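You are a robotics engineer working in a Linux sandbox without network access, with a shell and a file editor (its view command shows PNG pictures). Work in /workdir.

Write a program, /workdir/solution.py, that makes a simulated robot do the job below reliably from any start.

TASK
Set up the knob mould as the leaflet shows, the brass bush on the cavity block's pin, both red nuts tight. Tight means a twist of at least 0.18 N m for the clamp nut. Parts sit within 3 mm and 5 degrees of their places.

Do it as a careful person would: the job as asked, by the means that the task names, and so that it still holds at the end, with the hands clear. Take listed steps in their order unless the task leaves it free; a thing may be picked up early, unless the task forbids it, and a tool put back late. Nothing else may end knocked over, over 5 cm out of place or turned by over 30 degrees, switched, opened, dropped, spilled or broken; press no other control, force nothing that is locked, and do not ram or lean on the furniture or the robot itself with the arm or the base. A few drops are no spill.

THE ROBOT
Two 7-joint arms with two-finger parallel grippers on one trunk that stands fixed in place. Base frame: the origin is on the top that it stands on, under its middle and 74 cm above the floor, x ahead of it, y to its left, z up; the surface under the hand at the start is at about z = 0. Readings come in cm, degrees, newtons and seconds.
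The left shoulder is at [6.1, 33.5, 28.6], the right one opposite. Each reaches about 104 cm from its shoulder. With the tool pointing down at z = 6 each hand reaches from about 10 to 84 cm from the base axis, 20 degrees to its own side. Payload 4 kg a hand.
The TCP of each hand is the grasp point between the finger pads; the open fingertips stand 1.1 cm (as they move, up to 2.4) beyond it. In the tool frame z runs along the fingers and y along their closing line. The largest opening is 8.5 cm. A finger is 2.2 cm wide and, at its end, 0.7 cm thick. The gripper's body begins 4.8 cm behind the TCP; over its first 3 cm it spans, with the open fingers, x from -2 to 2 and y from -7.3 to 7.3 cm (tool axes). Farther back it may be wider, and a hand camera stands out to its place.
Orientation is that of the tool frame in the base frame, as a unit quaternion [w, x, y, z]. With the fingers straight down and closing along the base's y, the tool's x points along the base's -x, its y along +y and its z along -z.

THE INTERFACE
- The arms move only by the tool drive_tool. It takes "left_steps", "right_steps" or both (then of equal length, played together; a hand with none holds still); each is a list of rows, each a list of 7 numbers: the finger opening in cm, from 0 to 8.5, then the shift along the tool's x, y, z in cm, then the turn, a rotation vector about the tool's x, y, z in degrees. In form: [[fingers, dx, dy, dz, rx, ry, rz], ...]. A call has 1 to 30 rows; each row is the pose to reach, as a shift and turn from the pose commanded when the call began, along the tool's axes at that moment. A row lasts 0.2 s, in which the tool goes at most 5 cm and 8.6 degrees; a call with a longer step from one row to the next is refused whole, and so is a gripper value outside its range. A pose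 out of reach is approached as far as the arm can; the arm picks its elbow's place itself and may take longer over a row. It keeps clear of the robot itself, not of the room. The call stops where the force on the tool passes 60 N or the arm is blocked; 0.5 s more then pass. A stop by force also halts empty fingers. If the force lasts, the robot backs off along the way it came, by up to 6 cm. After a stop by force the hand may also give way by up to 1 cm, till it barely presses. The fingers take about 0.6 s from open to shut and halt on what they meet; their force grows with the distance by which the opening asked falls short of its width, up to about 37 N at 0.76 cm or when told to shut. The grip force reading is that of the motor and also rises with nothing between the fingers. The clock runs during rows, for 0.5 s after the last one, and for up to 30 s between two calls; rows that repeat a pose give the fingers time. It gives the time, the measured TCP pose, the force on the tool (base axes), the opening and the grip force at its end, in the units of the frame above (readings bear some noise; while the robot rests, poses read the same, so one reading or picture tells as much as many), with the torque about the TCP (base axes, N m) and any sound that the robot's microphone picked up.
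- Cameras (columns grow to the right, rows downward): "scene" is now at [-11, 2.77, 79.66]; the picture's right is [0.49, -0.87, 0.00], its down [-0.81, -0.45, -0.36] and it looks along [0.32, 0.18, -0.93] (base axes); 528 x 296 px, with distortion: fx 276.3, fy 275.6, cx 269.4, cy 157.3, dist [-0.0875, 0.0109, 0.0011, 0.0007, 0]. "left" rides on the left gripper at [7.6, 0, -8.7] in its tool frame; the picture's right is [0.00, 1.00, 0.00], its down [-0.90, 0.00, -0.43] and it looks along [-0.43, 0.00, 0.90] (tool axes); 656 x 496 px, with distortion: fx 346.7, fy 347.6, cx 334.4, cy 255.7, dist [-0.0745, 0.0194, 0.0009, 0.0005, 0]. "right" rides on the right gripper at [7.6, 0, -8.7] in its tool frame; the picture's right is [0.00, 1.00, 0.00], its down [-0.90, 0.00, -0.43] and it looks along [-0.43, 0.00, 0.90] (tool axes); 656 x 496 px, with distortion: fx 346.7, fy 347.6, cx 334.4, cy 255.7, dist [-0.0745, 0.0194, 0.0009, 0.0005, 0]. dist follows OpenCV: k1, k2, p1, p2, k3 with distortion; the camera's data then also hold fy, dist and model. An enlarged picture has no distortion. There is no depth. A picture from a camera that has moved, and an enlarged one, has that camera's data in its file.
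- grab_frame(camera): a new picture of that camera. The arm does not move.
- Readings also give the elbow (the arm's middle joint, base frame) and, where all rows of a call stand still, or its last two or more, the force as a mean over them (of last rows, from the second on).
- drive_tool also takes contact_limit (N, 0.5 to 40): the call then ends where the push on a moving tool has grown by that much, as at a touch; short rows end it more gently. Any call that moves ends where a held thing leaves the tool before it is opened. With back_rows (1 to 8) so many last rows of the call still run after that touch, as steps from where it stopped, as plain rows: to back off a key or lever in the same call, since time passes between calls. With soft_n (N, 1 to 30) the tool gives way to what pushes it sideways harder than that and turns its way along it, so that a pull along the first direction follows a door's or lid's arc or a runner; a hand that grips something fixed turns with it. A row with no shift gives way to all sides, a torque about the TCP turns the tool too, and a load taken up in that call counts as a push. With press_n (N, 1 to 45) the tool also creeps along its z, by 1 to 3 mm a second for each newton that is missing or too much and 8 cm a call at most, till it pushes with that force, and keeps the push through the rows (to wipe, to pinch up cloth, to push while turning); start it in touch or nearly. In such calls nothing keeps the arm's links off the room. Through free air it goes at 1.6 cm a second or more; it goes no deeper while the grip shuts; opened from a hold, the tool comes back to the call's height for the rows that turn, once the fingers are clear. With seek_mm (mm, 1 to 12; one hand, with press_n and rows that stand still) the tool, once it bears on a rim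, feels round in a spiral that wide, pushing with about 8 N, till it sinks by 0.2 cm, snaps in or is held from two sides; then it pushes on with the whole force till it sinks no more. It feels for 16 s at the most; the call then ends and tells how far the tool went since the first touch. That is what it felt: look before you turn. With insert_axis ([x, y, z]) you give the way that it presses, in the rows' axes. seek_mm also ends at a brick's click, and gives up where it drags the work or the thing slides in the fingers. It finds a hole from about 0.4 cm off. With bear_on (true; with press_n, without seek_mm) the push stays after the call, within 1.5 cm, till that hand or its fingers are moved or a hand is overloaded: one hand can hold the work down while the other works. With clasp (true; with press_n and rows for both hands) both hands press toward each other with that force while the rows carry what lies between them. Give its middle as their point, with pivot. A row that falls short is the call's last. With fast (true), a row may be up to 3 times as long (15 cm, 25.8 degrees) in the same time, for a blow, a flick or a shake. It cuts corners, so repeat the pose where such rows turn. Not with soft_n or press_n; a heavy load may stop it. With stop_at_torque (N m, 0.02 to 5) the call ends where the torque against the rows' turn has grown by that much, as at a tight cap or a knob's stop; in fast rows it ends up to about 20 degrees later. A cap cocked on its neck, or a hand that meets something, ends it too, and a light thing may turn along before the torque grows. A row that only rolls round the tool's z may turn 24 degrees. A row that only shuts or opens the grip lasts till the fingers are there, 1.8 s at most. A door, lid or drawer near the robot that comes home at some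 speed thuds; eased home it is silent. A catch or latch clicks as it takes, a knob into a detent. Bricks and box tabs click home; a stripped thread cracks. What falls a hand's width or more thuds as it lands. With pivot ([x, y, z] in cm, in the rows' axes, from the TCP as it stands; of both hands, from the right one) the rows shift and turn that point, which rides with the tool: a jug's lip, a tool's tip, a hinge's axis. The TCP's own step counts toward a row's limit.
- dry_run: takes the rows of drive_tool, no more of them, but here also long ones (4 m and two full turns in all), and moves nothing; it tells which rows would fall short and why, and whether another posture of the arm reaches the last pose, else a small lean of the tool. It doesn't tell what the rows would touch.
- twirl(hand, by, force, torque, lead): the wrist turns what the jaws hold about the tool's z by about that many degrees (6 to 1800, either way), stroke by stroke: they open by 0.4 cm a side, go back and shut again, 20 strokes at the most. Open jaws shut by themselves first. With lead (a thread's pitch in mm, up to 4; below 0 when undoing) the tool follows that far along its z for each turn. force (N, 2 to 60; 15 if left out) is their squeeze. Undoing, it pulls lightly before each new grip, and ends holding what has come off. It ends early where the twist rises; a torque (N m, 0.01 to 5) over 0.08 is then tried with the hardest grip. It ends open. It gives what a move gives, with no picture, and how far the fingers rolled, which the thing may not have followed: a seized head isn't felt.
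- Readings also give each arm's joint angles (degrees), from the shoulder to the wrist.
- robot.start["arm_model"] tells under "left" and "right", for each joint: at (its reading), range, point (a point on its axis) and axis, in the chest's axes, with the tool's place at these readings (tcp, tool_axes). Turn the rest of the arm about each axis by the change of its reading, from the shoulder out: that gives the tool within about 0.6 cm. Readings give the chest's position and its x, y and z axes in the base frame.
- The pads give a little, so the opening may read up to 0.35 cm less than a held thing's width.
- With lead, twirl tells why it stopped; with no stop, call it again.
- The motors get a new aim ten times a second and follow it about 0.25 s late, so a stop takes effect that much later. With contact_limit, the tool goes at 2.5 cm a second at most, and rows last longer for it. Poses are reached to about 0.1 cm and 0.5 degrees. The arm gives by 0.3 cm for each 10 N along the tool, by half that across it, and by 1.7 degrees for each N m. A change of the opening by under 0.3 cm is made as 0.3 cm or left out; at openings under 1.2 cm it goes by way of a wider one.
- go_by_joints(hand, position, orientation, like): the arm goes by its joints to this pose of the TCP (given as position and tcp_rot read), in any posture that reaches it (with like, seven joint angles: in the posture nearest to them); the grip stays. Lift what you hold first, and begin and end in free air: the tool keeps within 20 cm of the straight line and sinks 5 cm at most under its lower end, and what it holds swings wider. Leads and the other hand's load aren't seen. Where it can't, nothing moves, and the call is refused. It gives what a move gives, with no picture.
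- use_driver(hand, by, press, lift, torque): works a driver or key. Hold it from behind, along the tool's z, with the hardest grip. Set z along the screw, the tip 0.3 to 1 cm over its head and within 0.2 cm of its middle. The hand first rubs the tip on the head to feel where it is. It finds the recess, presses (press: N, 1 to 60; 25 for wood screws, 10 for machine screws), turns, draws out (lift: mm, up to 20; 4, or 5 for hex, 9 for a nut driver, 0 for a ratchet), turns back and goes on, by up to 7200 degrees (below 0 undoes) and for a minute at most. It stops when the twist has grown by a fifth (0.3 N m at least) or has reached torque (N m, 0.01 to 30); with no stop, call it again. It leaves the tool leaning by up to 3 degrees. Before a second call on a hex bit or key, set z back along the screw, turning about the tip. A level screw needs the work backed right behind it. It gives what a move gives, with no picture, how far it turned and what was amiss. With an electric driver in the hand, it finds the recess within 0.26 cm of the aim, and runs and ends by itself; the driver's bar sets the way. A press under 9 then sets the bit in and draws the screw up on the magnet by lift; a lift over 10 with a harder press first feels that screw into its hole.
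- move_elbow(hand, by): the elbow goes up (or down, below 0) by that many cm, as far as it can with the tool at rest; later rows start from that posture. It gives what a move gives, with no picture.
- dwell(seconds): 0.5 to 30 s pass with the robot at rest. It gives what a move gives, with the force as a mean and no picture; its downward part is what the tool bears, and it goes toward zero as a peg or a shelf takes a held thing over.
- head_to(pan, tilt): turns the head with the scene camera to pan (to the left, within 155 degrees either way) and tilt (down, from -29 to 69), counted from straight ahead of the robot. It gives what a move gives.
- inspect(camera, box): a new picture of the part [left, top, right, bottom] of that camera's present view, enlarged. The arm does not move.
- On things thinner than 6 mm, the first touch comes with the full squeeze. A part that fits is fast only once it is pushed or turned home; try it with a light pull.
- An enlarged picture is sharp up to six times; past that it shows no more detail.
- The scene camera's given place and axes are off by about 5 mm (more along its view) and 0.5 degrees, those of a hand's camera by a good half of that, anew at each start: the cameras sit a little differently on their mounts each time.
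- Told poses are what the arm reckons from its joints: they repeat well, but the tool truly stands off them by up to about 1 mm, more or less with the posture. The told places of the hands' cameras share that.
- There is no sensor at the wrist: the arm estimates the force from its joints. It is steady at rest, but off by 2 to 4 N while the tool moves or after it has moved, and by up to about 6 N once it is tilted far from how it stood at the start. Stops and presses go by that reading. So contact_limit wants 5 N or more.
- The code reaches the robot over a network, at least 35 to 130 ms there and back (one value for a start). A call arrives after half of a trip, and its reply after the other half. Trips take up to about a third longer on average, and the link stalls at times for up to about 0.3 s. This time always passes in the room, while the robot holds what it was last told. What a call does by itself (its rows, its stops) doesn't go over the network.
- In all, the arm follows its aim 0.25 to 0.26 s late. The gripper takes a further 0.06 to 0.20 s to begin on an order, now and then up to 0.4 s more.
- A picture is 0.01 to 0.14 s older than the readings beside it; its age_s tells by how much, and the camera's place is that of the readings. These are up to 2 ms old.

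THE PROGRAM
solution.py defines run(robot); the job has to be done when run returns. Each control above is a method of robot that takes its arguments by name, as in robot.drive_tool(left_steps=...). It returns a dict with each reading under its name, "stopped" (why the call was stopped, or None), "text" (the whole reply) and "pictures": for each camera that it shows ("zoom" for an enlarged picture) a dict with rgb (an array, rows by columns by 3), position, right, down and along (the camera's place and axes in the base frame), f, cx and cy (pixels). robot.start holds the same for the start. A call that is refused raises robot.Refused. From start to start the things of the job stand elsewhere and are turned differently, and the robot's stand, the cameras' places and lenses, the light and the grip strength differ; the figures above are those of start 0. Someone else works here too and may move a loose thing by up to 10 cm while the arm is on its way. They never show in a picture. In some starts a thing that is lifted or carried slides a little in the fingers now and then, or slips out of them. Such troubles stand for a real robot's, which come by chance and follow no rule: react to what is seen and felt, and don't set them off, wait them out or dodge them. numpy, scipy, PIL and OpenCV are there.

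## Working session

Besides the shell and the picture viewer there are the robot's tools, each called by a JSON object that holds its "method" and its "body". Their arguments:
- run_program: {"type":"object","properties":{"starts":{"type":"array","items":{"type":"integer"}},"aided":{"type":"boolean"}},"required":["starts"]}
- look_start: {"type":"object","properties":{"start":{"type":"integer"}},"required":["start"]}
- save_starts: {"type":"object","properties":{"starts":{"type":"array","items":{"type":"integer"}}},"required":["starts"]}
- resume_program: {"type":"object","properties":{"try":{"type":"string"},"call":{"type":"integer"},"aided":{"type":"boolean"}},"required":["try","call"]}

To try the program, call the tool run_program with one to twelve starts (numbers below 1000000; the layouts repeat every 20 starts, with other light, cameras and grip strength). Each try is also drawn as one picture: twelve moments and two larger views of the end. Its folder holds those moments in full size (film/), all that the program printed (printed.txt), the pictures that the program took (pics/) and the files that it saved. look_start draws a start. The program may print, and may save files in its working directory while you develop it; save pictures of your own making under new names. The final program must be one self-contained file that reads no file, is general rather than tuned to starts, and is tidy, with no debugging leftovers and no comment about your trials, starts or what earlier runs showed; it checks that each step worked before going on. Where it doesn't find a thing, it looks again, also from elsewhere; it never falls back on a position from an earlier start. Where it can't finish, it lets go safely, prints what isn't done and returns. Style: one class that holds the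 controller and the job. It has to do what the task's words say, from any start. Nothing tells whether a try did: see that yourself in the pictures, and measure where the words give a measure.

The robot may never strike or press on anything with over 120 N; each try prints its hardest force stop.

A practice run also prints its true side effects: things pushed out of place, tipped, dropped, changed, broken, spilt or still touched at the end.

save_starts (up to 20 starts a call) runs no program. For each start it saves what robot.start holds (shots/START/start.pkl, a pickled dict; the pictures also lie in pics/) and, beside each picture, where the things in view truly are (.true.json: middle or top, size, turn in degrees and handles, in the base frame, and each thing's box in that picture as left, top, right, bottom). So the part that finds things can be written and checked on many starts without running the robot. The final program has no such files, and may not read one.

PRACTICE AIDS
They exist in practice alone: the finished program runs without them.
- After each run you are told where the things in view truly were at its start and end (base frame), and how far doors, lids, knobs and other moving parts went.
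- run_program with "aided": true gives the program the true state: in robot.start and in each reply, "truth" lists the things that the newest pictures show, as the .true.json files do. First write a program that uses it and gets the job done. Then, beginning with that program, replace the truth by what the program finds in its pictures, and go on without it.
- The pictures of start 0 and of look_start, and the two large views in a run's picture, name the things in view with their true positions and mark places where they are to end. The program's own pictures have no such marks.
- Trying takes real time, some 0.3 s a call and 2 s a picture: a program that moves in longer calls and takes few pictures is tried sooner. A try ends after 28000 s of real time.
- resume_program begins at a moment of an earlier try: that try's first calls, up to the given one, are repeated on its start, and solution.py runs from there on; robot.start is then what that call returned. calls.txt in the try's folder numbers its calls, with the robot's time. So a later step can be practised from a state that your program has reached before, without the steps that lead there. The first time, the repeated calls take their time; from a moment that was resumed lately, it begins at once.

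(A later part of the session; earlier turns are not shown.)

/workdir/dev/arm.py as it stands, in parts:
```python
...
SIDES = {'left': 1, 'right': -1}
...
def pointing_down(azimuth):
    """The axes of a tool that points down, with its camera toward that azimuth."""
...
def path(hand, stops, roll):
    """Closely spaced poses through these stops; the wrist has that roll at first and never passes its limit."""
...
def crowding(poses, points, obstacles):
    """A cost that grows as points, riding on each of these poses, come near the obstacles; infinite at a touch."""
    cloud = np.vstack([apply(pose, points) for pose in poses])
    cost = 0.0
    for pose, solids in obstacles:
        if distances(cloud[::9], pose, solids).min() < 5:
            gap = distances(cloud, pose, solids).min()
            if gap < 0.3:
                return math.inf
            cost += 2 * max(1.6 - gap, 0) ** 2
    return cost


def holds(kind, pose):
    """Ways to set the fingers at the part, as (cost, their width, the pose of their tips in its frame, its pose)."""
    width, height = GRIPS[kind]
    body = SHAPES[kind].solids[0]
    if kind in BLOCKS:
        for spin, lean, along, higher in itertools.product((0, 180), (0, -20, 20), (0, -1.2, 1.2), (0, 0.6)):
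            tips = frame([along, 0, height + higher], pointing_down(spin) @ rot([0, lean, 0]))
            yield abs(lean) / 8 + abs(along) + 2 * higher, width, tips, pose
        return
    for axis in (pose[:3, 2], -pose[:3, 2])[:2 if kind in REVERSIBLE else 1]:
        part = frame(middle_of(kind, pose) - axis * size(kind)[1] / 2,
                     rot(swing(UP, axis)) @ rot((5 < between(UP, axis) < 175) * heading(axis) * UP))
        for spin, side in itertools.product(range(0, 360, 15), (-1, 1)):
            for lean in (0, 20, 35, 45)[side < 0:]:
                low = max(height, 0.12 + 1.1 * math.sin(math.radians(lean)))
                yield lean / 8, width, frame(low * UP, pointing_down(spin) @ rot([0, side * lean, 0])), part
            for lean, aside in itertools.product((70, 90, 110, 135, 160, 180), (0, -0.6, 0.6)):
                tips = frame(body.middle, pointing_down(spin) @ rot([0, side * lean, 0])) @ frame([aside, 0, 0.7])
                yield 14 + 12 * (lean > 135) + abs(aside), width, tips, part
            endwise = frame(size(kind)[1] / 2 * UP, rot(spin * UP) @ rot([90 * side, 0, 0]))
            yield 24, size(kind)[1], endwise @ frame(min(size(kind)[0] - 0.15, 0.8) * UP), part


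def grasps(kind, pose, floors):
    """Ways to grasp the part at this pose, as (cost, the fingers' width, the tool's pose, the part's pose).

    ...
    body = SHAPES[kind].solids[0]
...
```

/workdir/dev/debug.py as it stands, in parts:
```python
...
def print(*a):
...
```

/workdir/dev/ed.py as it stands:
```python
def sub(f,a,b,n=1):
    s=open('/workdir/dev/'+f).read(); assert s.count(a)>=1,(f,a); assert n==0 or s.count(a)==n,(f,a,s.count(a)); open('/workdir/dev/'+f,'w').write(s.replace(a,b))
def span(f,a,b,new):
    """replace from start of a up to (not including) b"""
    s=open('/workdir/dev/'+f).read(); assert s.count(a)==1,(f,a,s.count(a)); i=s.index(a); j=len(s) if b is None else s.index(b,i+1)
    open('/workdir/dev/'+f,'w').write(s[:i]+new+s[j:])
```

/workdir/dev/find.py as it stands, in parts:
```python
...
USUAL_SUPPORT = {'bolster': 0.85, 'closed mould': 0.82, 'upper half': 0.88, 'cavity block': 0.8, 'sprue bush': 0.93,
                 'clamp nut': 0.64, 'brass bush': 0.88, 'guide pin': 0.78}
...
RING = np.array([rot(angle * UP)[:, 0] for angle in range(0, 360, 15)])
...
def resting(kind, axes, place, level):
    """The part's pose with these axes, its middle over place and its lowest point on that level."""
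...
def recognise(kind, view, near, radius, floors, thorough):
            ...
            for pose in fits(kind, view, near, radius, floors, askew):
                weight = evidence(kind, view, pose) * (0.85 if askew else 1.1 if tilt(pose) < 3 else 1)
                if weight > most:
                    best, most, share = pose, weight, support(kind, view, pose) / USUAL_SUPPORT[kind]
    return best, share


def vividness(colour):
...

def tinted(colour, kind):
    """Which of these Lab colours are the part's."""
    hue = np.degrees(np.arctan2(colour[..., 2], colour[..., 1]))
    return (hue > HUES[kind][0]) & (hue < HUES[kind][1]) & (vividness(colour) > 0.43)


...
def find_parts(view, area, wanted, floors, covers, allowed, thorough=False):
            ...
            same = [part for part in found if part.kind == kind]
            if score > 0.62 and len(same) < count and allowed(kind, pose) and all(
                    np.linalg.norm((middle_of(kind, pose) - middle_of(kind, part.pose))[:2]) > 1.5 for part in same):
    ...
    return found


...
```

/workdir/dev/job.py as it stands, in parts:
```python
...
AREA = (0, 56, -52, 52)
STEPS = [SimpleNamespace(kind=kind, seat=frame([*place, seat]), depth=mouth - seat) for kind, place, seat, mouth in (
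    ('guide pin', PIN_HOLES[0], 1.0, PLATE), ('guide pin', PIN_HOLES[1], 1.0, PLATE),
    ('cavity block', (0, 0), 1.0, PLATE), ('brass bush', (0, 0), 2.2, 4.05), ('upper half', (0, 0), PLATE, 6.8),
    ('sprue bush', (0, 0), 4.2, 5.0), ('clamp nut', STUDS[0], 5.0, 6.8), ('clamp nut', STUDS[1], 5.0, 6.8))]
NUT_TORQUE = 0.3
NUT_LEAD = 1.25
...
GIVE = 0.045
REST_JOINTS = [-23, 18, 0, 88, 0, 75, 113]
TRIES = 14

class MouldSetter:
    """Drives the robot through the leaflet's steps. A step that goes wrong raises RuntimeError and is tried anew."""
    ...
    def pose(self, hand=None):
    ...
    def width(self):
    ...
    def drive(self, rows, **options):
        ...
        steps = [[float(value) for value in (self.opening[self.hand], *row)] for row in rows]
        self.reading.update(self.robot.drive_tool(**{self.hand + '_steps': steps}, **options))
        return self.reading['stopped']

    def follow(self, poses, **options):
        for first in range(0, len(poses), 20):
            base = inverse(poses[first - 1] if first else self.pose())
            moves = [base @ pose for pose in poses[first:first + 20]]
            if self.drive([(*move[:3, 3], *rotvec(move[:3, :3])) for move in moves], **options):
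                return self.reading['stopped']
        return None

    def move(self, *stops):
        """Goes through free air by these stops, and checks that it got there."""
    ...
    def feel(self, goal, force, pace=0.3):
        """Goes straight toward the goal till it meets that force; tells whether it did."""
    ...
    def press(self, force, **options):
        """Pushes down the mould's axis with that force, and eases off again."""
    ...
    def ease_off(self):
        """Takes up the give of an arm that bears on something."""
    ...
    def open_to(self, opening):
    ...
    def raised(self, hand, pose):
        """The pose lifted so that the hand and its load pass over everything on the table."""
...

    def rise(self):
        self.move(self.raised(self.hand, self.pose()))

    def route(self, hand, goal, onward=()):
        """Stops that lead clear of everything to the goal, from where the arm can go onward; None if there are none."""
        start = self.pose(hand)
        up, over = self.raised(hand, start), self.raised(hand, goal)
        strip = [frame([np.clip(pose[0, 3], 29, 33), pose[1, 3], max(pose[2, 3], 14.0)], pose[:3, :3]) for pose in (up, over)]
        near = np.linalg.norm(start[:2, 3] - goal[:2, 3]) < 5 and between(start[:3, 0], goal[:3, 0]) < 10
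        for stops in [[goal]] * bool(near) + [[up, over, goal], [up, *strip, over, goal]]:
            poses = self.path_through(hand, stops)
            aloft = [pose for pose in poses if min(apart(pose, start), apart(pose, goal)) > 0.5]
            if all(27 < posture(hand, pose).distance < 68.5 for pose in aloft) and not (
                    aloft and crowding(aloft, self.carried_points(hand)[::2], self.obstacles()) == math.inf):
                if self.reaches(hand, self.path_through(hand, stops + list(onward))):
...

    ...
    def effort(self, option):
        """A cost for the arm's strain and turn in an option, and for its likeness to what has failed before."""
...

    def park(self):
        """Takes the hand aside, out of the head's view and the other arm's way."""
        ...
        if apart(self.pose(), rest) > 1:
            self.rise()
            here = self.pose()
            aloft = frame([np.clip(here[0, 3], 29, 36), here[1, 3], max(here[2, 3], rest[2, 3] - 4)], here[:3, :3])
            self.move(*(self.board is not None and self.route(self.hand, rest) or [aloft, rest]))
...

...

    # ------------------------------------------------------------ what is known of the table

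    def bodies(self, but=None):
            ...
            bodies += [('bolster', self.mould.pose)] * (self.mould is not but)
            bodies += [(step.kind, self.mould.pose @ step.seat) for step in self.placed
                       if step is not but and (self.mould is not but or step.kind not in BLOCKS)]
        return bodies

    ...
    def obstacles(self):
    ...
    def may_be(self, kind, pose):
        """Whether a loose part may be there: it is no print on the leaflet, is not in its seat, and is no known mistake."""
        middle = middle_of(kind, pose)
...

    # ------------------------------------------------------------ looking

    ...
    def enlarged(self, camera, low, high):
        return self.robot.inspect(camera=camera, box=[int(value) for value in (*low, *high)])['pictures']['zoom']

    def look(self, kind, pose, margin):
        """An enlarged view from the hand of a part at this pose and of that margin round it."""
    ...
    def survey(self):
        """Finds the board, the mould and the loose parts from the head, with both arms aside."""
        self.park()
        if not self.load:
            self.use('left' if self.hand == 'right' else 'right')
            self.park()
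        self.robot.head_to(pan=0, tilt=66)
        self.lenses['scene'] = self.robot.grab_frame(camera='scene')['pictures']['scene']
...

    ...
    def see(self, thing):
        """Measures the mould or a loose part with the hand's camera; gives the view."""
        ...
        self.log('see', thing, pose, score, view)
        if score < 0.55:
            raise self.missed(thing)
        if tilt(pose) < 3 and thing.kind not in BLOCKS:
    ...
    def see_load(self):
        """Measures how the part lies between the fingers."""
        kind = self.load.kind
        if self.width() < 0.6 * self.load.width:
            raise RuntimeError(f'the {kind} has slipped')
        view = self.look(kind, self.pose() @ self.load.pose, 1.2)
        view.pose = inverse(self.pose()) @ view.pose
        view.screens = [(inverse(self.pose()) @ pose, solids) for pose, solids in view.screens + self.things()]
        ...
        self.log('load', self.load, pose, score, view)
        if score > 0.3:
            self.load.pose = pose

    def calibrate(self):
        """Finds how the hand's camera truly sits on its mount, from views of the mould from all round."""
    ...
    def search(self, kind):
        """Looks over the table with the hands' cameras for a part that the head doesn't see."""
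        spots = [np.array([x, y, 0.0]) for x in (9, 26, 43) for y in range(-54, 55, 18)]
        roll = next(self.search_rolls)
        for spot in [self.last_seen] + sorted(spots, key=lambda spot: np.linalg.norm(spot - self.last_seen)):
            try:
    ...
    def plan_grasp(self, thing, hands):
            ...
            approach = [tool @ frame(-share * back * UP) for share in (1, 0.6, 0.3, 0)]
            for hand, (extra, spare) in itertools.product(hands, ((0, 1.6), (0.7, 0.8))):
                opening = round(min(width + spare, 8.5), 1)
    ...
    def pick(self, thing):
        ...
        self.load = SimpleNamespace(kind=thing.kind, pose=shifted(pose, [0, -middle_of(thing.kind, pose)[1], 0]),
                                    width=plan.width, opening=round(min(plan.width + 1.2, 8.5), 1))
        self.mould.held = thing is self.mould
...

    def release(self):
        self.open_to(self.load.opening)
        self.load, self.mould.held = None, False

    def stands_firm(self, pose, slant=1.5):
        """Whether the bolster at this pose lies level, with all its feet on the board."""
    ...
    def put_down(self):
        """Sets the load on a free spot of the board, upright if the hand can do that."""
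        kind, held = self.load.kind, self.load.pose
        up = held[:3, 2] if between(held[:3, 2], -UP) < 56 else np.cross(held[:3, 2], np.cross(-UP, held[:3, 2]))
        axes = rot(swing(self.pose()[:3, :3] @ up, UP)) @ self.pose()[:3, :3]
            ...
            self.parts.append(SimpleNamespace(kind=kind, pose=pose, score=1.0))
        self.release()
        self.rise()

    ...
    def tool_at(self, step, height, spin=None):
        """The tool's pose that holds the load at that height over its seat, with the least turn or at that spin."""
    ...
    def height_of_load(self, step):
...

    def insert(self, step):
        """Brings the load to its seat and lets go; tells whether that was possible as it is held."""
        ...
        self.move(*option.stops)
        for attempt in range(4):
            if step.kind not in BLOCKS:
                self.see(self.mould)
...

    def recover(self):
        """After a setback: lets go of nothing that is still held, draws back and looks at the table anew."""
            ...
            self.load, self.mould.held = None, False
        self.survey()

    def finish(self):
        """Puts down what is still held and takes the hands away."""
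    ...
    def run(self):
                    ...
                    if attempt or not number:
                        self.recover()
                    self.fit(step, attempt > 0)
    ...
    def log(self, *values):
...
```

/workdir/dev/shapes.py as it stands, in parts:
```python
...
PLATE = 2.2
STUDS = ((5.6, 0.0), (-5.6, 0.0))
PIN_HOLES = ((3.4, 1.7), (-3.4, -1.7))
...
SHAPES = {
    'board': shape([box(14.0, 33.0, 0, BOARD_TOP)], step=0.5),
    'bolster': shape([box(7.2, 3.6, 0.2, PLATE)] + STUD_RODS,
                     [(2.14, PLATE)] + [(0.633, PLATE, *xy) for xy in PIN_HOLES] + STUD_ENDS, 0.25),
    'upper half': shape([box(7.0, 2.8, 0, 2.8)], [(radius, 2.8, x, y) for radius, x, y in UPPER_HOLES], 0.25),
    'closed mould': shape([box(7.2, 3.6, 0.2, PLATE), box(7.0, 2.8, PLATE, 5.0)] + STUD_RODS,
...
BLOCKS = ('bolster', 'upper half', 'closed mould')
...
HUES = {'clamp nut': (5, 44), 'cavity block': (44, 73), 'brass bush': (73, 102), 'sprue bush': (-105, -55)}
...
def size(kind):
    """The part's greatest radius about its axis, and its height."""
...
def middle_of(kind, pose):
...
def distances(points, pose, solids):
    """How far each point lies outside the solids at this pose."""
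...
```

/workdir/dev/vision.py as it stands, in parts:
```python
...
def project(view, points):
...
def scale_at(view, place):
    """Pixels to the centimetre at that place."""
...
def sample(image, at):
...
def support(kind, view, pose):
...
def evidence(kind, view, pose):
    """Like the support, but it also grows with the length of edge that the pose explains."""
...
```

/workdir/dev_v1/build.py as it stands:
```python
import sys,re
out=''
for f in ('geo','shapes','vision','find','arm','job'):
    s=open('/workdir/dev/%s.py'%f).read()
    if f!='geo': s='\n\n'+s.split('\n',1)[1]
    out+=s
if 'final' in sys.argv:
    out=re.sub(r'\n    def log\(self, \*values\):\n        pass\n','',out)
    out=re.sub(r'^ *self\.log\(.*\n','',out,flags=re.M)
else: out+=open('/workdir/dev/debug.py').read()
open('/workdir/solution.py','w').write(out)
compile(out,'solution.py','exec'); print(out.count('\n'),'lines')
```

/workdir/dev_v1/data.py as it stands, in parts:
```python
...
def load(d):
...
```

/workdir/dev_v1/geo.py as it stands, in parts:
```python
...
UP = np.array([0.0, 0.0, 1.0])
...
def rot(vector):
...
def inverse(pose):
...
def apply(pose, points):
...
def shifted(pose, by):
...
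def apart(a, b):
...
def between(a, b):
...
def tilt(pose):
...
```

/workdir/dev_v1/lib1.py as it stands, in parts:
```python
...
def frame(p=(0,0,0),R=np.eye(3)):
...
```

View /workdir/m0.png

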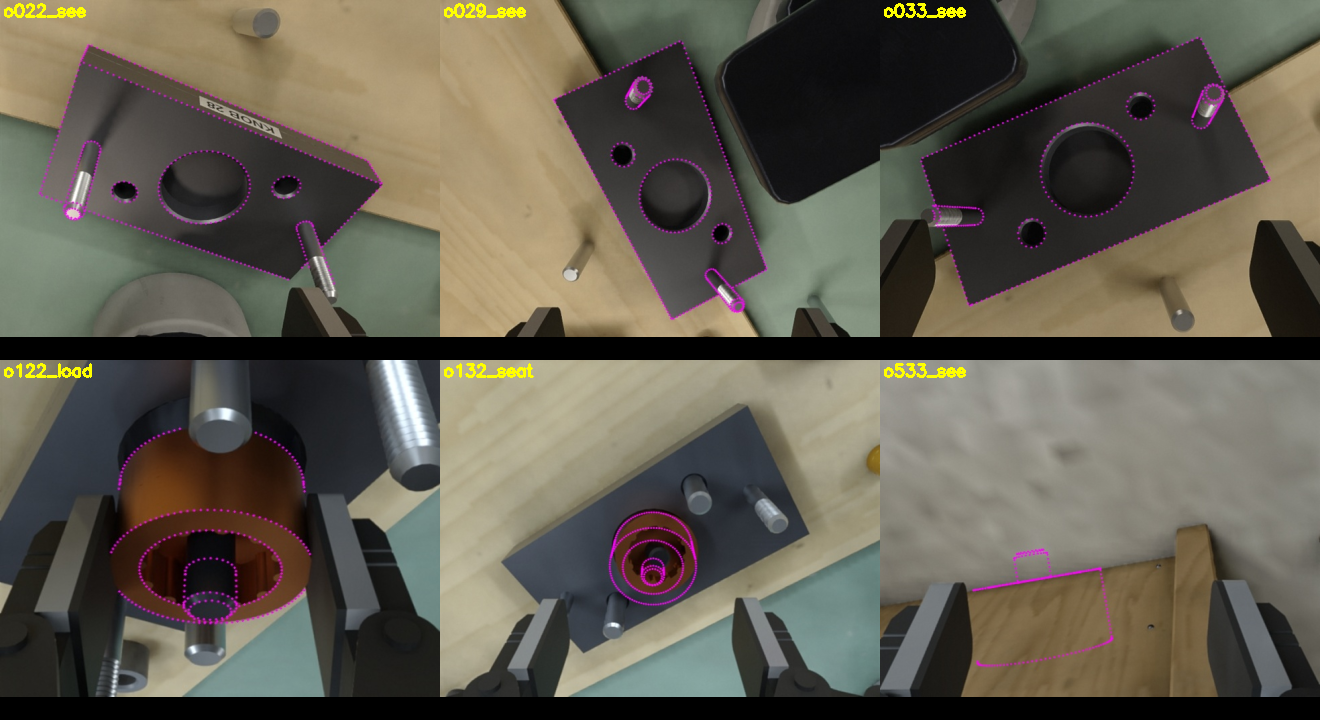

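```bash
cd /workdir; python3 - <<'EOF'
import sys; sys.path.insert(0,'dev')
from ed import *
# --- finding
sub('find.py','''                weight = evidence(kind, view, pose) * (0.85 if askew else 1.1 if tilt(pose) < 3 else 1)
                if weight > most:
                    best, most, share = pose, weight, support(kind, view, pose) / USUAL_SUPPORT[kind]
''','''                weight = evidence(kind, view, pose) * (0.85 if askew else 1.1 if tilt(pose) < 3 else 1)
                if weight > most and stands_out(kind, view, pose):
                    best, most, share = pose, weight, support(kind, view, pose) / USUAL_SUPPORT[kind] * (0.8 if askew else 1)
''')
sub('find.py','''def tinted(colour, kind):
    """Which of these Lab colours are the part's."""
    hue = np.degrees(np.arctan2(colour[..., 2], colour[..., 1]))
    return (hue > HUES[kind][0]) & (hue < HUES[kind][1]) & (vividness(colour) > 0.43)
''','''def tinted(colour, kind, slack=0, least=0.43):
    """Which of these Lab colours are the part's."""
    hue = np.degrees(np.arctan2(colour[..., 2], colour[..., 1]))
    return (hue > HUES[kind][0] - slack) & (hue < HUES[kind][1] + slack) & (vividness(colour) > least)


def stands_out(kind, view, pose):
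    """Whether a coloured part at this pose shows its colour, with plainer ones round it."""
    if kind not in HUES:
        return True
    middle = apply(pose, SHAPES[kind].solids[0].middle)
    circle = size(kind)[0] * scale_at(view, middle) * RING[:, :2]
    inner, outer = (sample(view.colour, project(view, middle) + share * circle) for share in (0.75, 1.9))
    return tinted(inner, kind, 8, 0.2).mean() > 0.35 and (vividness(outer) > 0.55).mean() < 0.55
''')
sub('find.py',"score > 0.62 and","score > 0.64 and")
# --- grasps
sub('arm.py','''        for spin, lean, along, higher in itertools.product((0, 180), (0, -20, 20), (0, -1.2, 1.2), (0, 0.6)):
            tips = frame([along, 0, height + higher], pointing_down(spin) @ rot([0, lean, 0]))
            yield abs(lean) / 8 + abs(along) + 2 * higher, width, tips, pose
''','''        rolls = {0, -round(math.degrees(math.asin(pose[2, 1])))}
        for spin, lean, along, higher, roll in itertools.product((0, 180), (0, -20, 20), (0, -1.2, 1.2, -2, 2), (0, 0.6), rolls):
            tips = frame([along, 0, height + higher], rot([roll, 0, 0]) @ pointing_down(spin) @ rot([0, lean, 0]))
            yield abs(lean) / 8 + along ** 2 + 2 * higher + abs(roll) / 2, width, tips, pose
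''')
# --- job
span('job.py',"STEPS = [","NUT_TORQUE",'''STEPS = [SimpleNamespace(kind=kind, seat=frame([*place, seat]), depth=mouth - seat, caught=caught)
         for kind, place, seat, mouth, caught in (  # the heights of its seat and its mouth, and where it is caught over its seat
             ('guide pin', PIN_HOLES[0], 1.0, PLATE, 0.6), ('guide pin', PIN_HOLES[1], 1.0, PLATE, 0.6),
             ('cavity block', (0, 0), 1.0, PLATE, 0.5), ('brass bush', (0, 0), 2.2, 4.05, 1.2),
             ('upper half', (0, 0), PLATE, 6.8, 1.0), ('sprue bush', (0, 0), 4.2, 5.0, 0.7),
             ('clamp nut', STUDS[0], 5.0, 6.8, 1.25), ('clamp nut', STUDS[1], 5.0, 6.8, 1.25))]
''')
sub('job.py',"REST_JOINTS = [-23, 18, 0, 88, 0, 75, 113]\n","ELBOW_UP = [-23, 18, 0, 88, 0, 75, 113]\nELBOW_OUT = [-58, 27, -52, 88, 20, 83, 96]\n")
sub('job.py','''        self.reading.update(self.robot.drive_tool(**{self.hand + '_steps': steps}, **options))
        return self.reading['stopped']
''','''        self.reading.update(self.robot.drive_tool(**{self.hand + '_steps': steps}, **options))
        self.check_load()
        return self.reading['stopped']

    def check_load(self):
        """Raises a setback if the load is gone from the fingers."""
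        if self.load and (self.width() < 0.6 * self.load.width or 'left the tool' in (self.reading['stopped'] or '')):
            kind, self.last_seen = self.load.kind, self.pose()[:3, 3]
            self.release()
            raise RuntimeError(f'the {kind} has slipped from the fingers')
''')
span('job.py',"    def release(self):","    def stands_firm",'''    def release(self):
        opening, self.load, self.mould.held = self.load.opening, None, False
        self.open_to(opening)

''')
sub('job.py','''        if self.width() < 0.6 * self.load.width:
            raise RuntimeError(f'the {kind} has slipped')
        view = self.look(kind, self.pose() @ self.load.pose, 1.2)
''','''        view = self.look(kind, self.pose() @ self.load.pose, 1.2)
''')
sub('job.py','''        if score > 0.3:
            self.load.pose = pose
''','''        if score > 0.3:
            self.load.slid = max(self.load.slid, apart(pose, self.load.pose))
            self.load.pose = pose
''')
sub('job.py',"width=plan.width, opening=round(min(plan.width + 1.2, 8.5), 1))","width=plan.width, opening=round(min(plan.width + 1.2, 8.5), 1), slid=0.0,\n                                    upright=max(between(self.pose()[:3, 2], -UP), tilt(plan.part)) < 5)")
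sub('job.py','''        return self.robot.inspect(camera=camera, box=[int(value) for value in (*low, *high)])['pictures']['zoom']
''','''        self.reading.update(self.robot.inspect(camera=camera, box=[int(value) for value in (*low, *high)]))
        self.check_load()
        return self.reading['pictures']['zoom']
''')
span('job.py',"    def recover(self):","    def finish","")
sub('job.py',"                        self.recover()","                        self.survey()")
span('job.py',"    def park(self):","    # ------------------------------------------------------------ what is known",'''    def set_elbow(self, joints):
        if np.abs(np.subtract(self.reading[self.hand + '_joint angles'], joints)).max() > 20:
            self.reading.update(self.robot.go_by_joints(hand=self.hand, position=self.reading[self.hand + '_position'],
                                                        orientation=self.reading[self.hand + '_tcp_rot'], like=joints))

    def park(self):
        """Takes the hand aside, out of the head's view and the other arm's way."""
        side = SIDES[self.hand]
        rest = frame([43, 49 * side, 16 if self.load else 34], pointing_down(-90 * side))
        if apart(self.pose(), rest) > 1:
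            self.rise()
            here = self.pose()
            aloft = frame([np.clip(here[0, 3], 29, 36), here[1, 3], max(here[2, 3], rest[2, 3] - 4)], here[:3, :3])
            self.move(*(self.board is not None and self.route(self.hand, rest) or [aloft, rest]))
        if not self.load:
            self.set_elbow(ELBOW_UP)

    def use(self, hand):
        if hand != self.hand:
            self.park()
            self.set_elbow(ELBOW_OUT)
            self.hand = hand
            self.park()

''')
sub('job.py','''        if not self.load:
            self.use('left' if self.hand == 'right' else 'right')
            self.park()
''','''        if self.board is None:
            self.use('left' if self.hand == 'right' else 'right')
''')
sub('job.py','''    def rise(self):
        self.move(self.raised(self.hand, self.pose()))
''','''    def rise(self):
        """Lifts the hand clear of the table: straight up or, where the robot's own body is in the way, slantwise."""
        up = self.raised(self.hand, self.pose())
        try:
            self.move(up)
        except RuntimeError:
            inward = (np.array([32, 10 * SIDES[self.hand], 0]) - up[:3, 3]) * [1, 1, 0]
            self.move(shifted(up, inward * min(1, 6 / np.linalg.norm(inward))))
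            self.misses.append(SimpleNamespace(kind=None, place=up[:3, 3], tool=up))
            raise
''')
sub('job.py',"            bodies += [(step.kind, self.mould.pose @ step.seat) for step in self.placed\n                       if step is not but and (self.mould is not but or step.kind not in BLOCKS)]",
"            closed = self.mould is but and but.kind == 'closed mould'\n            bodies += [(step.kind, self.mould.pose @ step.seat) for step in self.placed\n                       if step is not but and not (closed and step.kind in BLOCKS)]")
span('job.py','''        """Whether a loose part may be there''',"    # ------------------------------------------------------------ looking",'''        """Whether a loose part may be there: on the table before the leaflet, not in its seat, and no known mistake."""
        middle = middle_of(kind, pose)
        ahead, aside, _ = apply(inverse(self.board), middle)
        seats = [middle_of(kind, self.mould.pose @ step.seat) for step in self.placed if step.kind == kind]
        misses = [miss for miss in self.misses if miss.kind == kind and np.linalg.norm((miss.place - middle)[:2]) < 1.5]
        return (-38 < ahead < 16.3 and abs(aside) < 56 and len(misses) < 2
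                and all(np.linalg.norm(seat - middle) > 1.2 for seat in seats))

''')
sub('job.py',"        if score < 0.55:\n            raise self.missed","        if score < (0.55 if thing is self.mould else 0.64):\n            raise self.missed")
sub('job.py','''        spots = [np.array([x, y, 0.0]) for x in (9, 26, 43) for y in range(-54, 55, 18)]
''','''        spots = [apply(self.board, [x, y, 0]) for x in (-27, -10, 7) for y in range(-45, 46, 18)]
        spots.sort(key=lambda spot: np.linalg.norm(spot - self.last_seen))
''')
sub('job.py',"for spot in [self.last_seen] + sorted(spots, key=lambda spot: np.linalg.norm(spot - self.last_seen)):","for spot in [self.last_seen] + ([self.mould.pose[:3, 3]] if self.mould else []) + spots:")
span('job.py',"        for attempt in range(4):\n            if step.kind not in BLOCKS:","        self.release()\n        self.placed",'''        for attempt in range(3):
            if step.kind not in BLOCKS:
                self.see(self.mould)
            self.see_load()
            self.move(self.tool_at(step, step.depth + 0.7))
            self.see_load()
            if self.load.slid > 0.3 and not self.load.upright and step.kind not in BLOCKS:
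                return False
            if self.lower(step, 28 + 8 * attempt):
                break
            self.rise()
        else:
            return False
''')
sub('job.py','''    def insert(self, step):''','''    def lower(self, step, force):
        """Lowers the load into its seat, feeling for it where it bears on the rim; tells whether it went in straight."""
        self.move(self.tool_at(step, step.depth + 0.4))
        self.feel(self.tool_at(step, -0.5), 10, 0.25)
        self.log('in', step.kind, round(self.height_of_load(step), 2), self.reading[self.hand + '_ft_force'])
        if self.height_of_load(step) < step.caught - 0.25 and step.kind != 'sprue bush':
            self.ease_off()
            return True
        self.press(10 if step.kind == 'clamp nut' else force, seek_mm=3)
        self.log('seek', step.kind, round(self.height_of_load(step), 2), self.reading[self.hand + '_ft_force'])
        if step.kind != 'guide pin':
            self.see_load()
        return self.height_of_load(step) < step.caught and tilt(self.pose() @ self.load.pose) < 7

    def insert(self, step):''')
sub('job.py','''        kind, held = self.load.kind, self.load.pose
        up =''','''        self.rise()
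        kind, held = self.load.kind, self.load.pose
        up =''')
EOF
python3 dev/build.py
cat > dev/t4.py <<'EOF'
# offline planner check from truth-like poses
import pickle,sys,glob,time
sys.path.insert(0,'/workdir/dev')
from job import *
class Fake:
    class Refused(Exception): pass
    def __init__(s): s.start=pickle.load(open(sorted(glob.glob('/workdir/shots/*/start.pkl'))[0],'rb'))
def make(board,mould,parts,placed=0):
    m=MouldSetter(Fake()); m.board=board; m.mould=SimpleNamespace(kind='bolster',pose=mould,exact=True,held=False)
    m.parts=[SimpleNamespace(kind=k,pose=p,score=1) for k,p in parts]; m.placed=STEPS[:placed]
    m.use=lambda h:None; m.reaches=lambda h,p:True
    return m
def why(m,thing):
    got=[]
    def ch(options,obst):
        rows=[]
        for o in options:
            e=m.effort(o)
            if e==math.inf: continue
            cloud=np.vstack([apply(p,o.points) for p in o.poses]); g=[distances(cloud,*ob).min() for ob in obst]
            rows.append((min(g),int(np.argmin(g)),o.cost,e,o.hand,o.opening,round(between(o.poses[-1][:3,2],-UP))))
        print(len(options),'options',len(rows),'reachable')
        for r in sorted(rows,reverse=True)[:4]: print('  gap %.2f obst %d cost %.1f eff %.1f'%r[:4],r[4:])
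        for r in sorted([r for r in rows if r[0]>.3],key=lambda r:r[2]+r[3])[:2]: print('  ok gap %.2f obst %d cost %.1f eff %.1f'%r[:4],r[4:])
    m.choose=ch; m.plan_grasp(thing,list(SIDES))
if __name__=='__main__':
    B=frame([25.9,1,0]); R=rot([0,-15,0])@rot(84*UP); P=frame(np.array([11.2,2.1,4.3])-R@[0,0,3.4],R)
    m=make(B,P,[('guide pin',frame([18.5,4,1.2]))]); why(m,m.mould)
    B=frame([31.2,8.3,0],rot(-1*UP)); P=frame([25,16,1.2],rot(-178*UP))
    for a in (10,55,100,145):
        m=make(B,P,[('brass bush',resting('brass bush',rot(a*UP)@rot([0,90,0]),[23.6,23.8,0],1.2)),('upper half',frame([34,27.9,1.2],rot(-18*UP)))],3); why(m,m.parts[0])
EOF
python3 dev/t4.py; grep -o 'br\[23.6[^ ]* [^ ]*' runs/018_start0/log.txt | head -1
```

```text
1593 lines
416 options 144 reachable
  gap 0.16 obst 1 cost 6.5 eff 0.5 ('right', 8.0, 24)
  gap 0.16 obst 1 cost 5.8 eff 0.5 ('right', 8.5, 24)
  gap 0.13 obst 1 cost 9.0 eff 0.5 ('right', 8.0, 24)
  gap 0.13 obst 1 cost 8.3 eff 0.5 ('right', 8.5, 24)
1376 options 700 reachable
  gap 0.40 obst 10 cost 15.4 eff 1.3 ('right', 2.4, 0)
  gap 0.40 obst 10 cost 15.4 eff 0.7 ('right', 2.4, 0)
  gap 0.40 obst 10 cost 15.4 eff 0.7 ('right', 2.4, 0)
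  gap 0.40 obst 10 cost 15.4 eff 1.3 ('right', 2.4, 0)
  ok gap 0.34 obst 6 cost 14.7 eff 0.7 ('right', 3.2, 0)
  ok gap 0.34 obst 6 cost 14.7 eff 0.7 ('right', 3.2, 0)
1376 options 646 reachable
  gap 0.32 obst 6 cost 16.9 eff 1.2 ('right', 3.2, 20)
  gap 0.32 obst 6 cost 16.9 eff 0.6 ('right', 3.2, 20)
  gap 0.32 obst 6 cost 16.9 eff 0.6 ('right', 3.2, 20)
  gap 0.32 obst 6 cost 16.9 eff 1.2 ('right', 3.2, 20)
  ok gap 0.32 obst 6 cost 16.9 eff 0.6 ('right', 3.2, 20)
  ok gap 0.32 obst 6 cost 16.9 eff 0.6 ('right', 3.2, 20)
1376 options 656 reachable
  gap 0.23 obst 6 cost 26.3 eff 1.1 ('left', np.float64(3.1), 30)
  gap 0.23 obst 6 cost 26.3 eff 1.5 ('left', np.float64(3.1), 30)
  gap 0.23 obst 6 cost 26.3 eff 1.5 ('left', np.float64(3.1), 30)
  gap 0.23 obst 6 cost 26.3 eff 1.1 ('left', np.float64(3.1), 30)
1376 options 676 reachable
  gap 0.39 obst 10 cost 27.0 eff 0.6 ('right', np.float64(2.3), 30)
  gap 0.39 obst 10 cost 27.0 eff 0.6 ('right', np.float64(2.3), 30)
  gap 0.25 obst 6 cost 26.3 eff 0.6 ('right', np.float64(3.1), 30)
  gap 0.25 obst 6 cost 26.3 eff 0.6 ('right', np.float64(3.1), 30)
  ok gap 0.39 obst 10 cost 27.0 eff 0.6 ('right', np.float64(2.3), 30)
  ok gap 0.39 obst 10 cost 27.0 eff 0.6 ('right', np.float64(2.3), 30)
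br[23.6, 23.8]/0.74/t89
```

```bash
cd /workdir; python3 - <<'EOF'
import sys; sys.path.insert(0,'dev')
from ed import *
sub('arm.py',"itertools.product((0, 180), (0, -20, 20), (0, -1.2, 1.2, -2, 2), (0, 0.6), rolls):","itertools.product(\n                (0, 180), (0, -12, 12, -20, 20), (0, -1, 1, -1.6, 1.6), (0, 0.6), rolls):")
span('arm.py',"        for spin, side in itertools.product(range(0, 360, 15), (-1, 1)):","def grasps(",'''        for spin, side, aside in itertools.product(range(0, 360, 15), (-1, 1), (0, -0.65, 0.65)):
            for lean in (0, 20, 35, 45)[side < 0:]:
                low = max(height, 0.12 + 1.1 * math.sin(math.radians(lean)))
                tips = frame(low * UP, pointing_down(spin)) @ frame([aside, 0, 0], rot([0, side * lean, 0]))
                yield lean / 8 + 6 * abs(aside), width, tips, part
            for lean in (70, 90, 110, 135, 160, 180):
                tips = frame(body.middle, pointing_down(spin) @ rot([0, side * lean, 0])) @ frame([aside, 0, 0.7])
                yield 14 + 12 * (lean > 135) + abs(aside), width, tips, part
            endwise = frame(size(kind)[1] / 2 * UP, rot(spin * UP) @ rot([90 * side, 0, 0]))
            yield 24 + abs(aside), size(kind)[1], endwise @ frame([aside, 0, min(size(kind)[0] - 0.15, 0.8)]), part


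''')
sub('arm.py','''            if gap < 0.3:
                return math.inf
            cost += 2 * max(1.6 - gap, 0) ** 2
''','''            if gap < 0.1:
                return math.inf
            cost += 2 * max(1.6 - gap, 0) ** 2 + 200 * max(0.3 - gap, 0)
''')
sub('job.py',"self.obstacles()) == math.inf):","self.obstacles()) > 25):")
sub('job.py',"((0, 1.6), (0.7, 0.8))","((0, 1.6), (0.7, 0.8), (3, 0.5))")
EOF
python3 dev/build.py; time python3 dev/t4.py | grep -v '^  gap' ; python3 dev/t4.py | head -4
```

```text
1595 lines
1152 options 414 reachable
2328 options 1155 reachable
  ok gap 0.38 obst 6 cost 14.7 eff 0.7 ('right', 3.2, 0)
  ok gap 0.38 obst 6 cost 14.7 eff 0.7 ('right', 3.2, 0)
2328 options 1119 reachable
  ok gap 0.31 obst 6 cost 14.7 eff 1.0 ('right', 3.2, 0)
  ok gap 0.31 obst 6 cost 14.7 eff 1.0 ('right', 3.2, 0)
2328 options 1122 reachable
  ok gap 0.40 obst 6 cost 24.7 eff 0.7 ('right', np.float64(3.1), 0)
  ok gap 0.40 obst 6 cost 24.6 eff 0.7 ('right', np.float64(3.1), 0)
2328 options 1107 reachable
  ok gap 0.39 obst 10 cost 27.0 eff 0.6 ('right', np.float64(2.3), 30)
  ok gap 0.39 obst 10 cost 27.0 eff 0.6 ('right', np.float64(2.3), 30)
1152 options 414 reachable
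  gap 0.27 obst 1 cost 12.3 eff 0.5 ('right', 8.0, 10)
  gap 0.27 obst 1 cost 13.8 eff 0.5 ('right', 8.0, 10)
  gap 0.26 obst 0 cost 12.8 eff 0.5 ('right', 8.5, 18)
real	0m43.165s
user	0m43.205s
sys	0m0.071s
```

```bash
cd /workdir; ls; ls dev; wc -l dev/*.py solution.py
```

```text
dev
dev_v1
m0.png
m1.png
pics
runs
shots
solution.py
start0
arm.py
build.py
cal0.pkl
cal0.py
cal0.txt
data.py
dbg.py
debug.py
dims.pkl
dims.py
ed.py
find.py
geo.py
job.py
lib0.py
lib1.py
mont.py
ov.py
shapes.py
sumr.py
t1.py
t2.py
t3.py
t4.py
vision.py
   138 dev/arm.py
    12 dev/build.py
    36 dev/cal0.py
    10 dev/data.py
    18 dev/dbg.py
    51 dev/debug.py
    51 dev/dims.py
     6 dev/ed.py
   246 dev/find.py
    79 dev/geo.py
   749 dev/job.py
    49 dev/lib0.py
    99 dev/lib1.py
    13 dev/mont.py
    10 dev/ov.py
    72 dev/shapes.py
    22 dev/sumr.py
    30 dev/t1.py
     9 dev/t2.py
    22 dev/t3.py
    31 dev/t4.py
   255 dev/vision.py
  1595 solution.py
  3603 total
```

```bash
cd /workdir; cat dev/arm.py
```

```text
from find import *
# ---------------------------------------------------------------- the arms and their grasps

SHOULDERS = {'left': np.array([6.1, 33.5, 28.6]), 'right': np.array([6.1, -33.5, 28.6])}
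SIDES = {'left': 1, 'right': -1}
WRIST = 30.95
GRIPS = {  # the width between the fingers, and the height of the fingertips over the part's foot
    'bolster': (7.2, 0.8), 'closed mould': (7.2, 0.8), 'upper half': (5.6, 1.0), 'guide pin': (1.0, 2.4),
    'cavity block': (4.0, 1.35), 'brass bush': (1.6, 0.98), 'sprue bush': (3.0, 0.98), 'clamp nut': (2.75, 0.5)}


def fingertip(width):
    """How far the fingertips stand beyond the TCP at this opening."""
    return math.sqrt(5.715 ** 2 - (width / 2 - 0.6) ** 2) - 3.285


def finger_solids(width):
    tip, half = fingertip(width), width / 2
    return [solid for side in (-1, 1) for solid in (
        box(1.1, 0.375, tip - 3.75, tip, 0, side * (half + 0.375)),
        box(0.8, 0.4, tip - 3.75, tip - 0.6, 0, side * (half + 1.15)),
        box(2.0, 1.55, tip - 5.7, tip - 3.7, 0, side * (half + 1.55)))]


def skin(solid, spacing):
    """Points all over the solid's surface."""
    if solid.round:
        angle = np.linspace(0, 2 * np.pi, math.ceil(2 * np.pi * solid.half[0] / spacing), endpoint=False)
        levels = np.linspace(-1, 1, math.ceil(2 * solid.half[2] / spacing) + 1)
        points = np.vstack([np.c_[np.cos(angle), np.sin(angle), np.full_like(angle, z)] for z in levels])
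    else:
        points = np.array(list(itertools.product(*(np.linspace(-1, 1, math.ceil(2 * half / spacing) + 1)
                                                   for half in solid.half))))
        points = points[np.abs(points).max(1) > 0.999]
    return solid.middle + points * solid.half


@functools.lru_cache(None)
def hand_points(width):
    """Points on the fingers, the gripper's body, its camera and the wrist, in the tool's frame."""
    return np.vstack([skin(solid, 0.65) for solid in finger_solids(width)]
                     + [skin(box(2.0, 7.3, -7.8, -4.8), 0.9), skin(box(3.65, 2.6, -14, -7.3, 6.65), 1.1),
                        skin(rod(4.7, -14, -7.8), 1.2), skin(rod(5.5, -36, -14), 2.5)])


def pointing_down(azimuth):
    """The axes of a tool that points down, with its camera toward that azimuth."""
    return rot(azimuth * UP) @ np.diag([1.0, -1.0, -1.0])


def posture(hand, pose):
    """The tool's lean and azimuth, the bearing of its wrist from the shoulder, and the wrist's distance."""
    lean = swing(-UP, pose[:3, 2])
    wrist = pose[:3, 3] - WRIST * pose[:3, 2] - SHOULDERS[hand]
    return SimpleNamespace(lean=lean, azimuth=heading(rot(-lean) @ pose[:3, 0]), bearing=heading(wrist),
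                           distance=float(np.linalg.norm(wrist)))


def strain(hand, pose):
    """A cost that grows toward the limits of the arm's reach and of its roll; infinite beyond them."""
    arm = posture(hand, pose)
    stretch, roll = abs(arm.distance - 47.7) / 20.2, abs(wrap(arm.azimuth - arm.bearing)) / 160
    return 2 * stretch ** 4 + roll ** 6 if max(stretch, roll) < 1 else math.inf


def path(hand, stops, roll):
    """Closely spaced poses through these stops; the wrist has that roll at first and never passes its limit."""
    poses = []
    for a, b in zip(stops, stops[1:]):
        start, end = posture(hand, a), posture(hand, b)
        roll += wrap(start.azimuth - start.bearing - roll)
        turn = wrap(end.azimuth - start.azimuth)
        if abs(turn) > 12:
            turn = wrap(end.azimuth - end.bearing) - roll + wrap(end.bearing - start.bearing)
        roll += turn - wrap(end.bearing - start.bearing)
        count = math.ceil(max(apart(a, b) / 4, (abs(turn) + np.linalg.norm(end.lean - start.lean)) / 8, 1e-3))
        for share in np.arange(1, count + 1) / count:
            axes = rot(start.lean + share * (end.lean - start.lean)) @ pointing_down(start.azimuth + share * turn)
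            poses.append(frame(a[:3, 3] + share * (b[:3, 3] - a[:3, 3]), axes))
    return poses


def crowding(poses, points, obstacles):
    """A cost that grows as points, riding on each of these poses, come near the obstacles; infinite at a touch."""
    cloud = np.vstack([apply(pose, points) for pose in poses])
    cost = 0.0
    for pose, solids in obstacles:
        if distances(cloud[::9], pose, solids).min() < 5:
            gap = distances(cloud, pose, solids).min()
            if gap < 0.1:
                return math.inf
            cost += 2 * max(1.6 - gap, 0) ** 2 + 200 * max(0.3 - gap, 0)
    return cost


def holds(kind, pose):
    """Ways to set the fingers at the part, as (cost, their width, the pose of their tips in its frame, its pose)."""
    width, height = GRIPS[kind]
    body = SHAPES[kind].solids[0]
    if kind in BLOCKS:
        rolls = {0, -round(math.degrees(math.asin(pose[2, 1])))}
        for spin, lean, along, higher, roll in itertools.product(
                (0, 180), (0, -12, 12, -20, 20), (0, -1, 1, -1.6, 1.6), (0, 0.6), rolls):
            tips = frame([along, 0, height + higher], rot([roll, 0, 0]) @ pointing_down(spin) @ rot([0, lean, 0]))
            yield abs(lean) / 8 + along ** 2 + 2 * higher + abs(roll) / 2, width, tips, pose
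        return
    for axis in (pose[:3, 2], -pose[:3, 2])[:2 if kind in REVERSIBLE else 1]:
        part = frame(middle_of(kind, pose) - axis * size(kind)[1] / 2,
                     rot(swing(UP, axis)) @ rot((5 < between(UP, axis) < 175) * heading(axis) * UP))
        for spin, side, aside in itertools.product(range(0, 360, 15), (-1, 1), (0, -0.65, 0.65)):
            for lean in (0, 20, 35, 45)[side < 0:]:
                low = max(height, 0.12 + 1.1 * math.sin(math.radians(lean)))
                tips = frame(low * UP, pointing_down(spin)) @ frame([aside, 0, 0], rot([0, side * lean, 0]))
                yield lean / 8 + 6 * abs(aside), width, tips, part
            for lean in (70, 90, 110, 135, 160, 180):
                tips = frame(body.middle, pointing_down(spin) @ rot([0, side * lean, 0])) @ frame([aside, 0, 0.7])
                yield 14 + 12 * (lean > 135) + abs(aside), width, tips, part
            endwise = frame(size(kind)[1] / 2 * UP, rot(spin * UP) @ rot([90 * side, 0, 0]))
            yield 24 + abs(aside), size(kind)[1], endwise @ frame([aside, 0, min(size(kind)[0] - 0.15, 0.8)]), part


def grasps(kind, pose, floors):
    """Ways to grasp the part at this pose, as (cost, the fingers' width, the tool's pose, the part's pose).

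    The dear ones only serve to turn the part over or to take it out of a corner."""
    body = SHAPES[kind].solids[0]
    flank = body.middle + np.outer(np.linspace(-1, 1, 40), body.half * UP)
    for cost, width, tips, part in holds(kind, pose):
        tips = part @ tips
        if tips[2, 2] < -0.6:
            corners = apply(tips, [[x, y, 0] for x in (-1.1, 1.1) for y in (-width / 2 - 0.4, width / 2 + 0.4)])
            lift = max(0.0, (ground(corners, floors) + 0.12 - corners[:, 2]).max())
            tips = shifted(tips, lift * UP)
            x, _, z = apply(inverse(tips) @ part, flank).T
            held = 2 * body.half[2] * np.mean((np.abs(x) < 1.05 + 2 * (kind in BLOCKS)) & (z < 0))
            if held > 0.4:
                cost += between(tips[:3, 2], -UP) / 30 + 4 * abs(tips[2, 1]) + 3 * lift
                yield cost, width, tips @ frame(-fingertip(width) * UP), part
```

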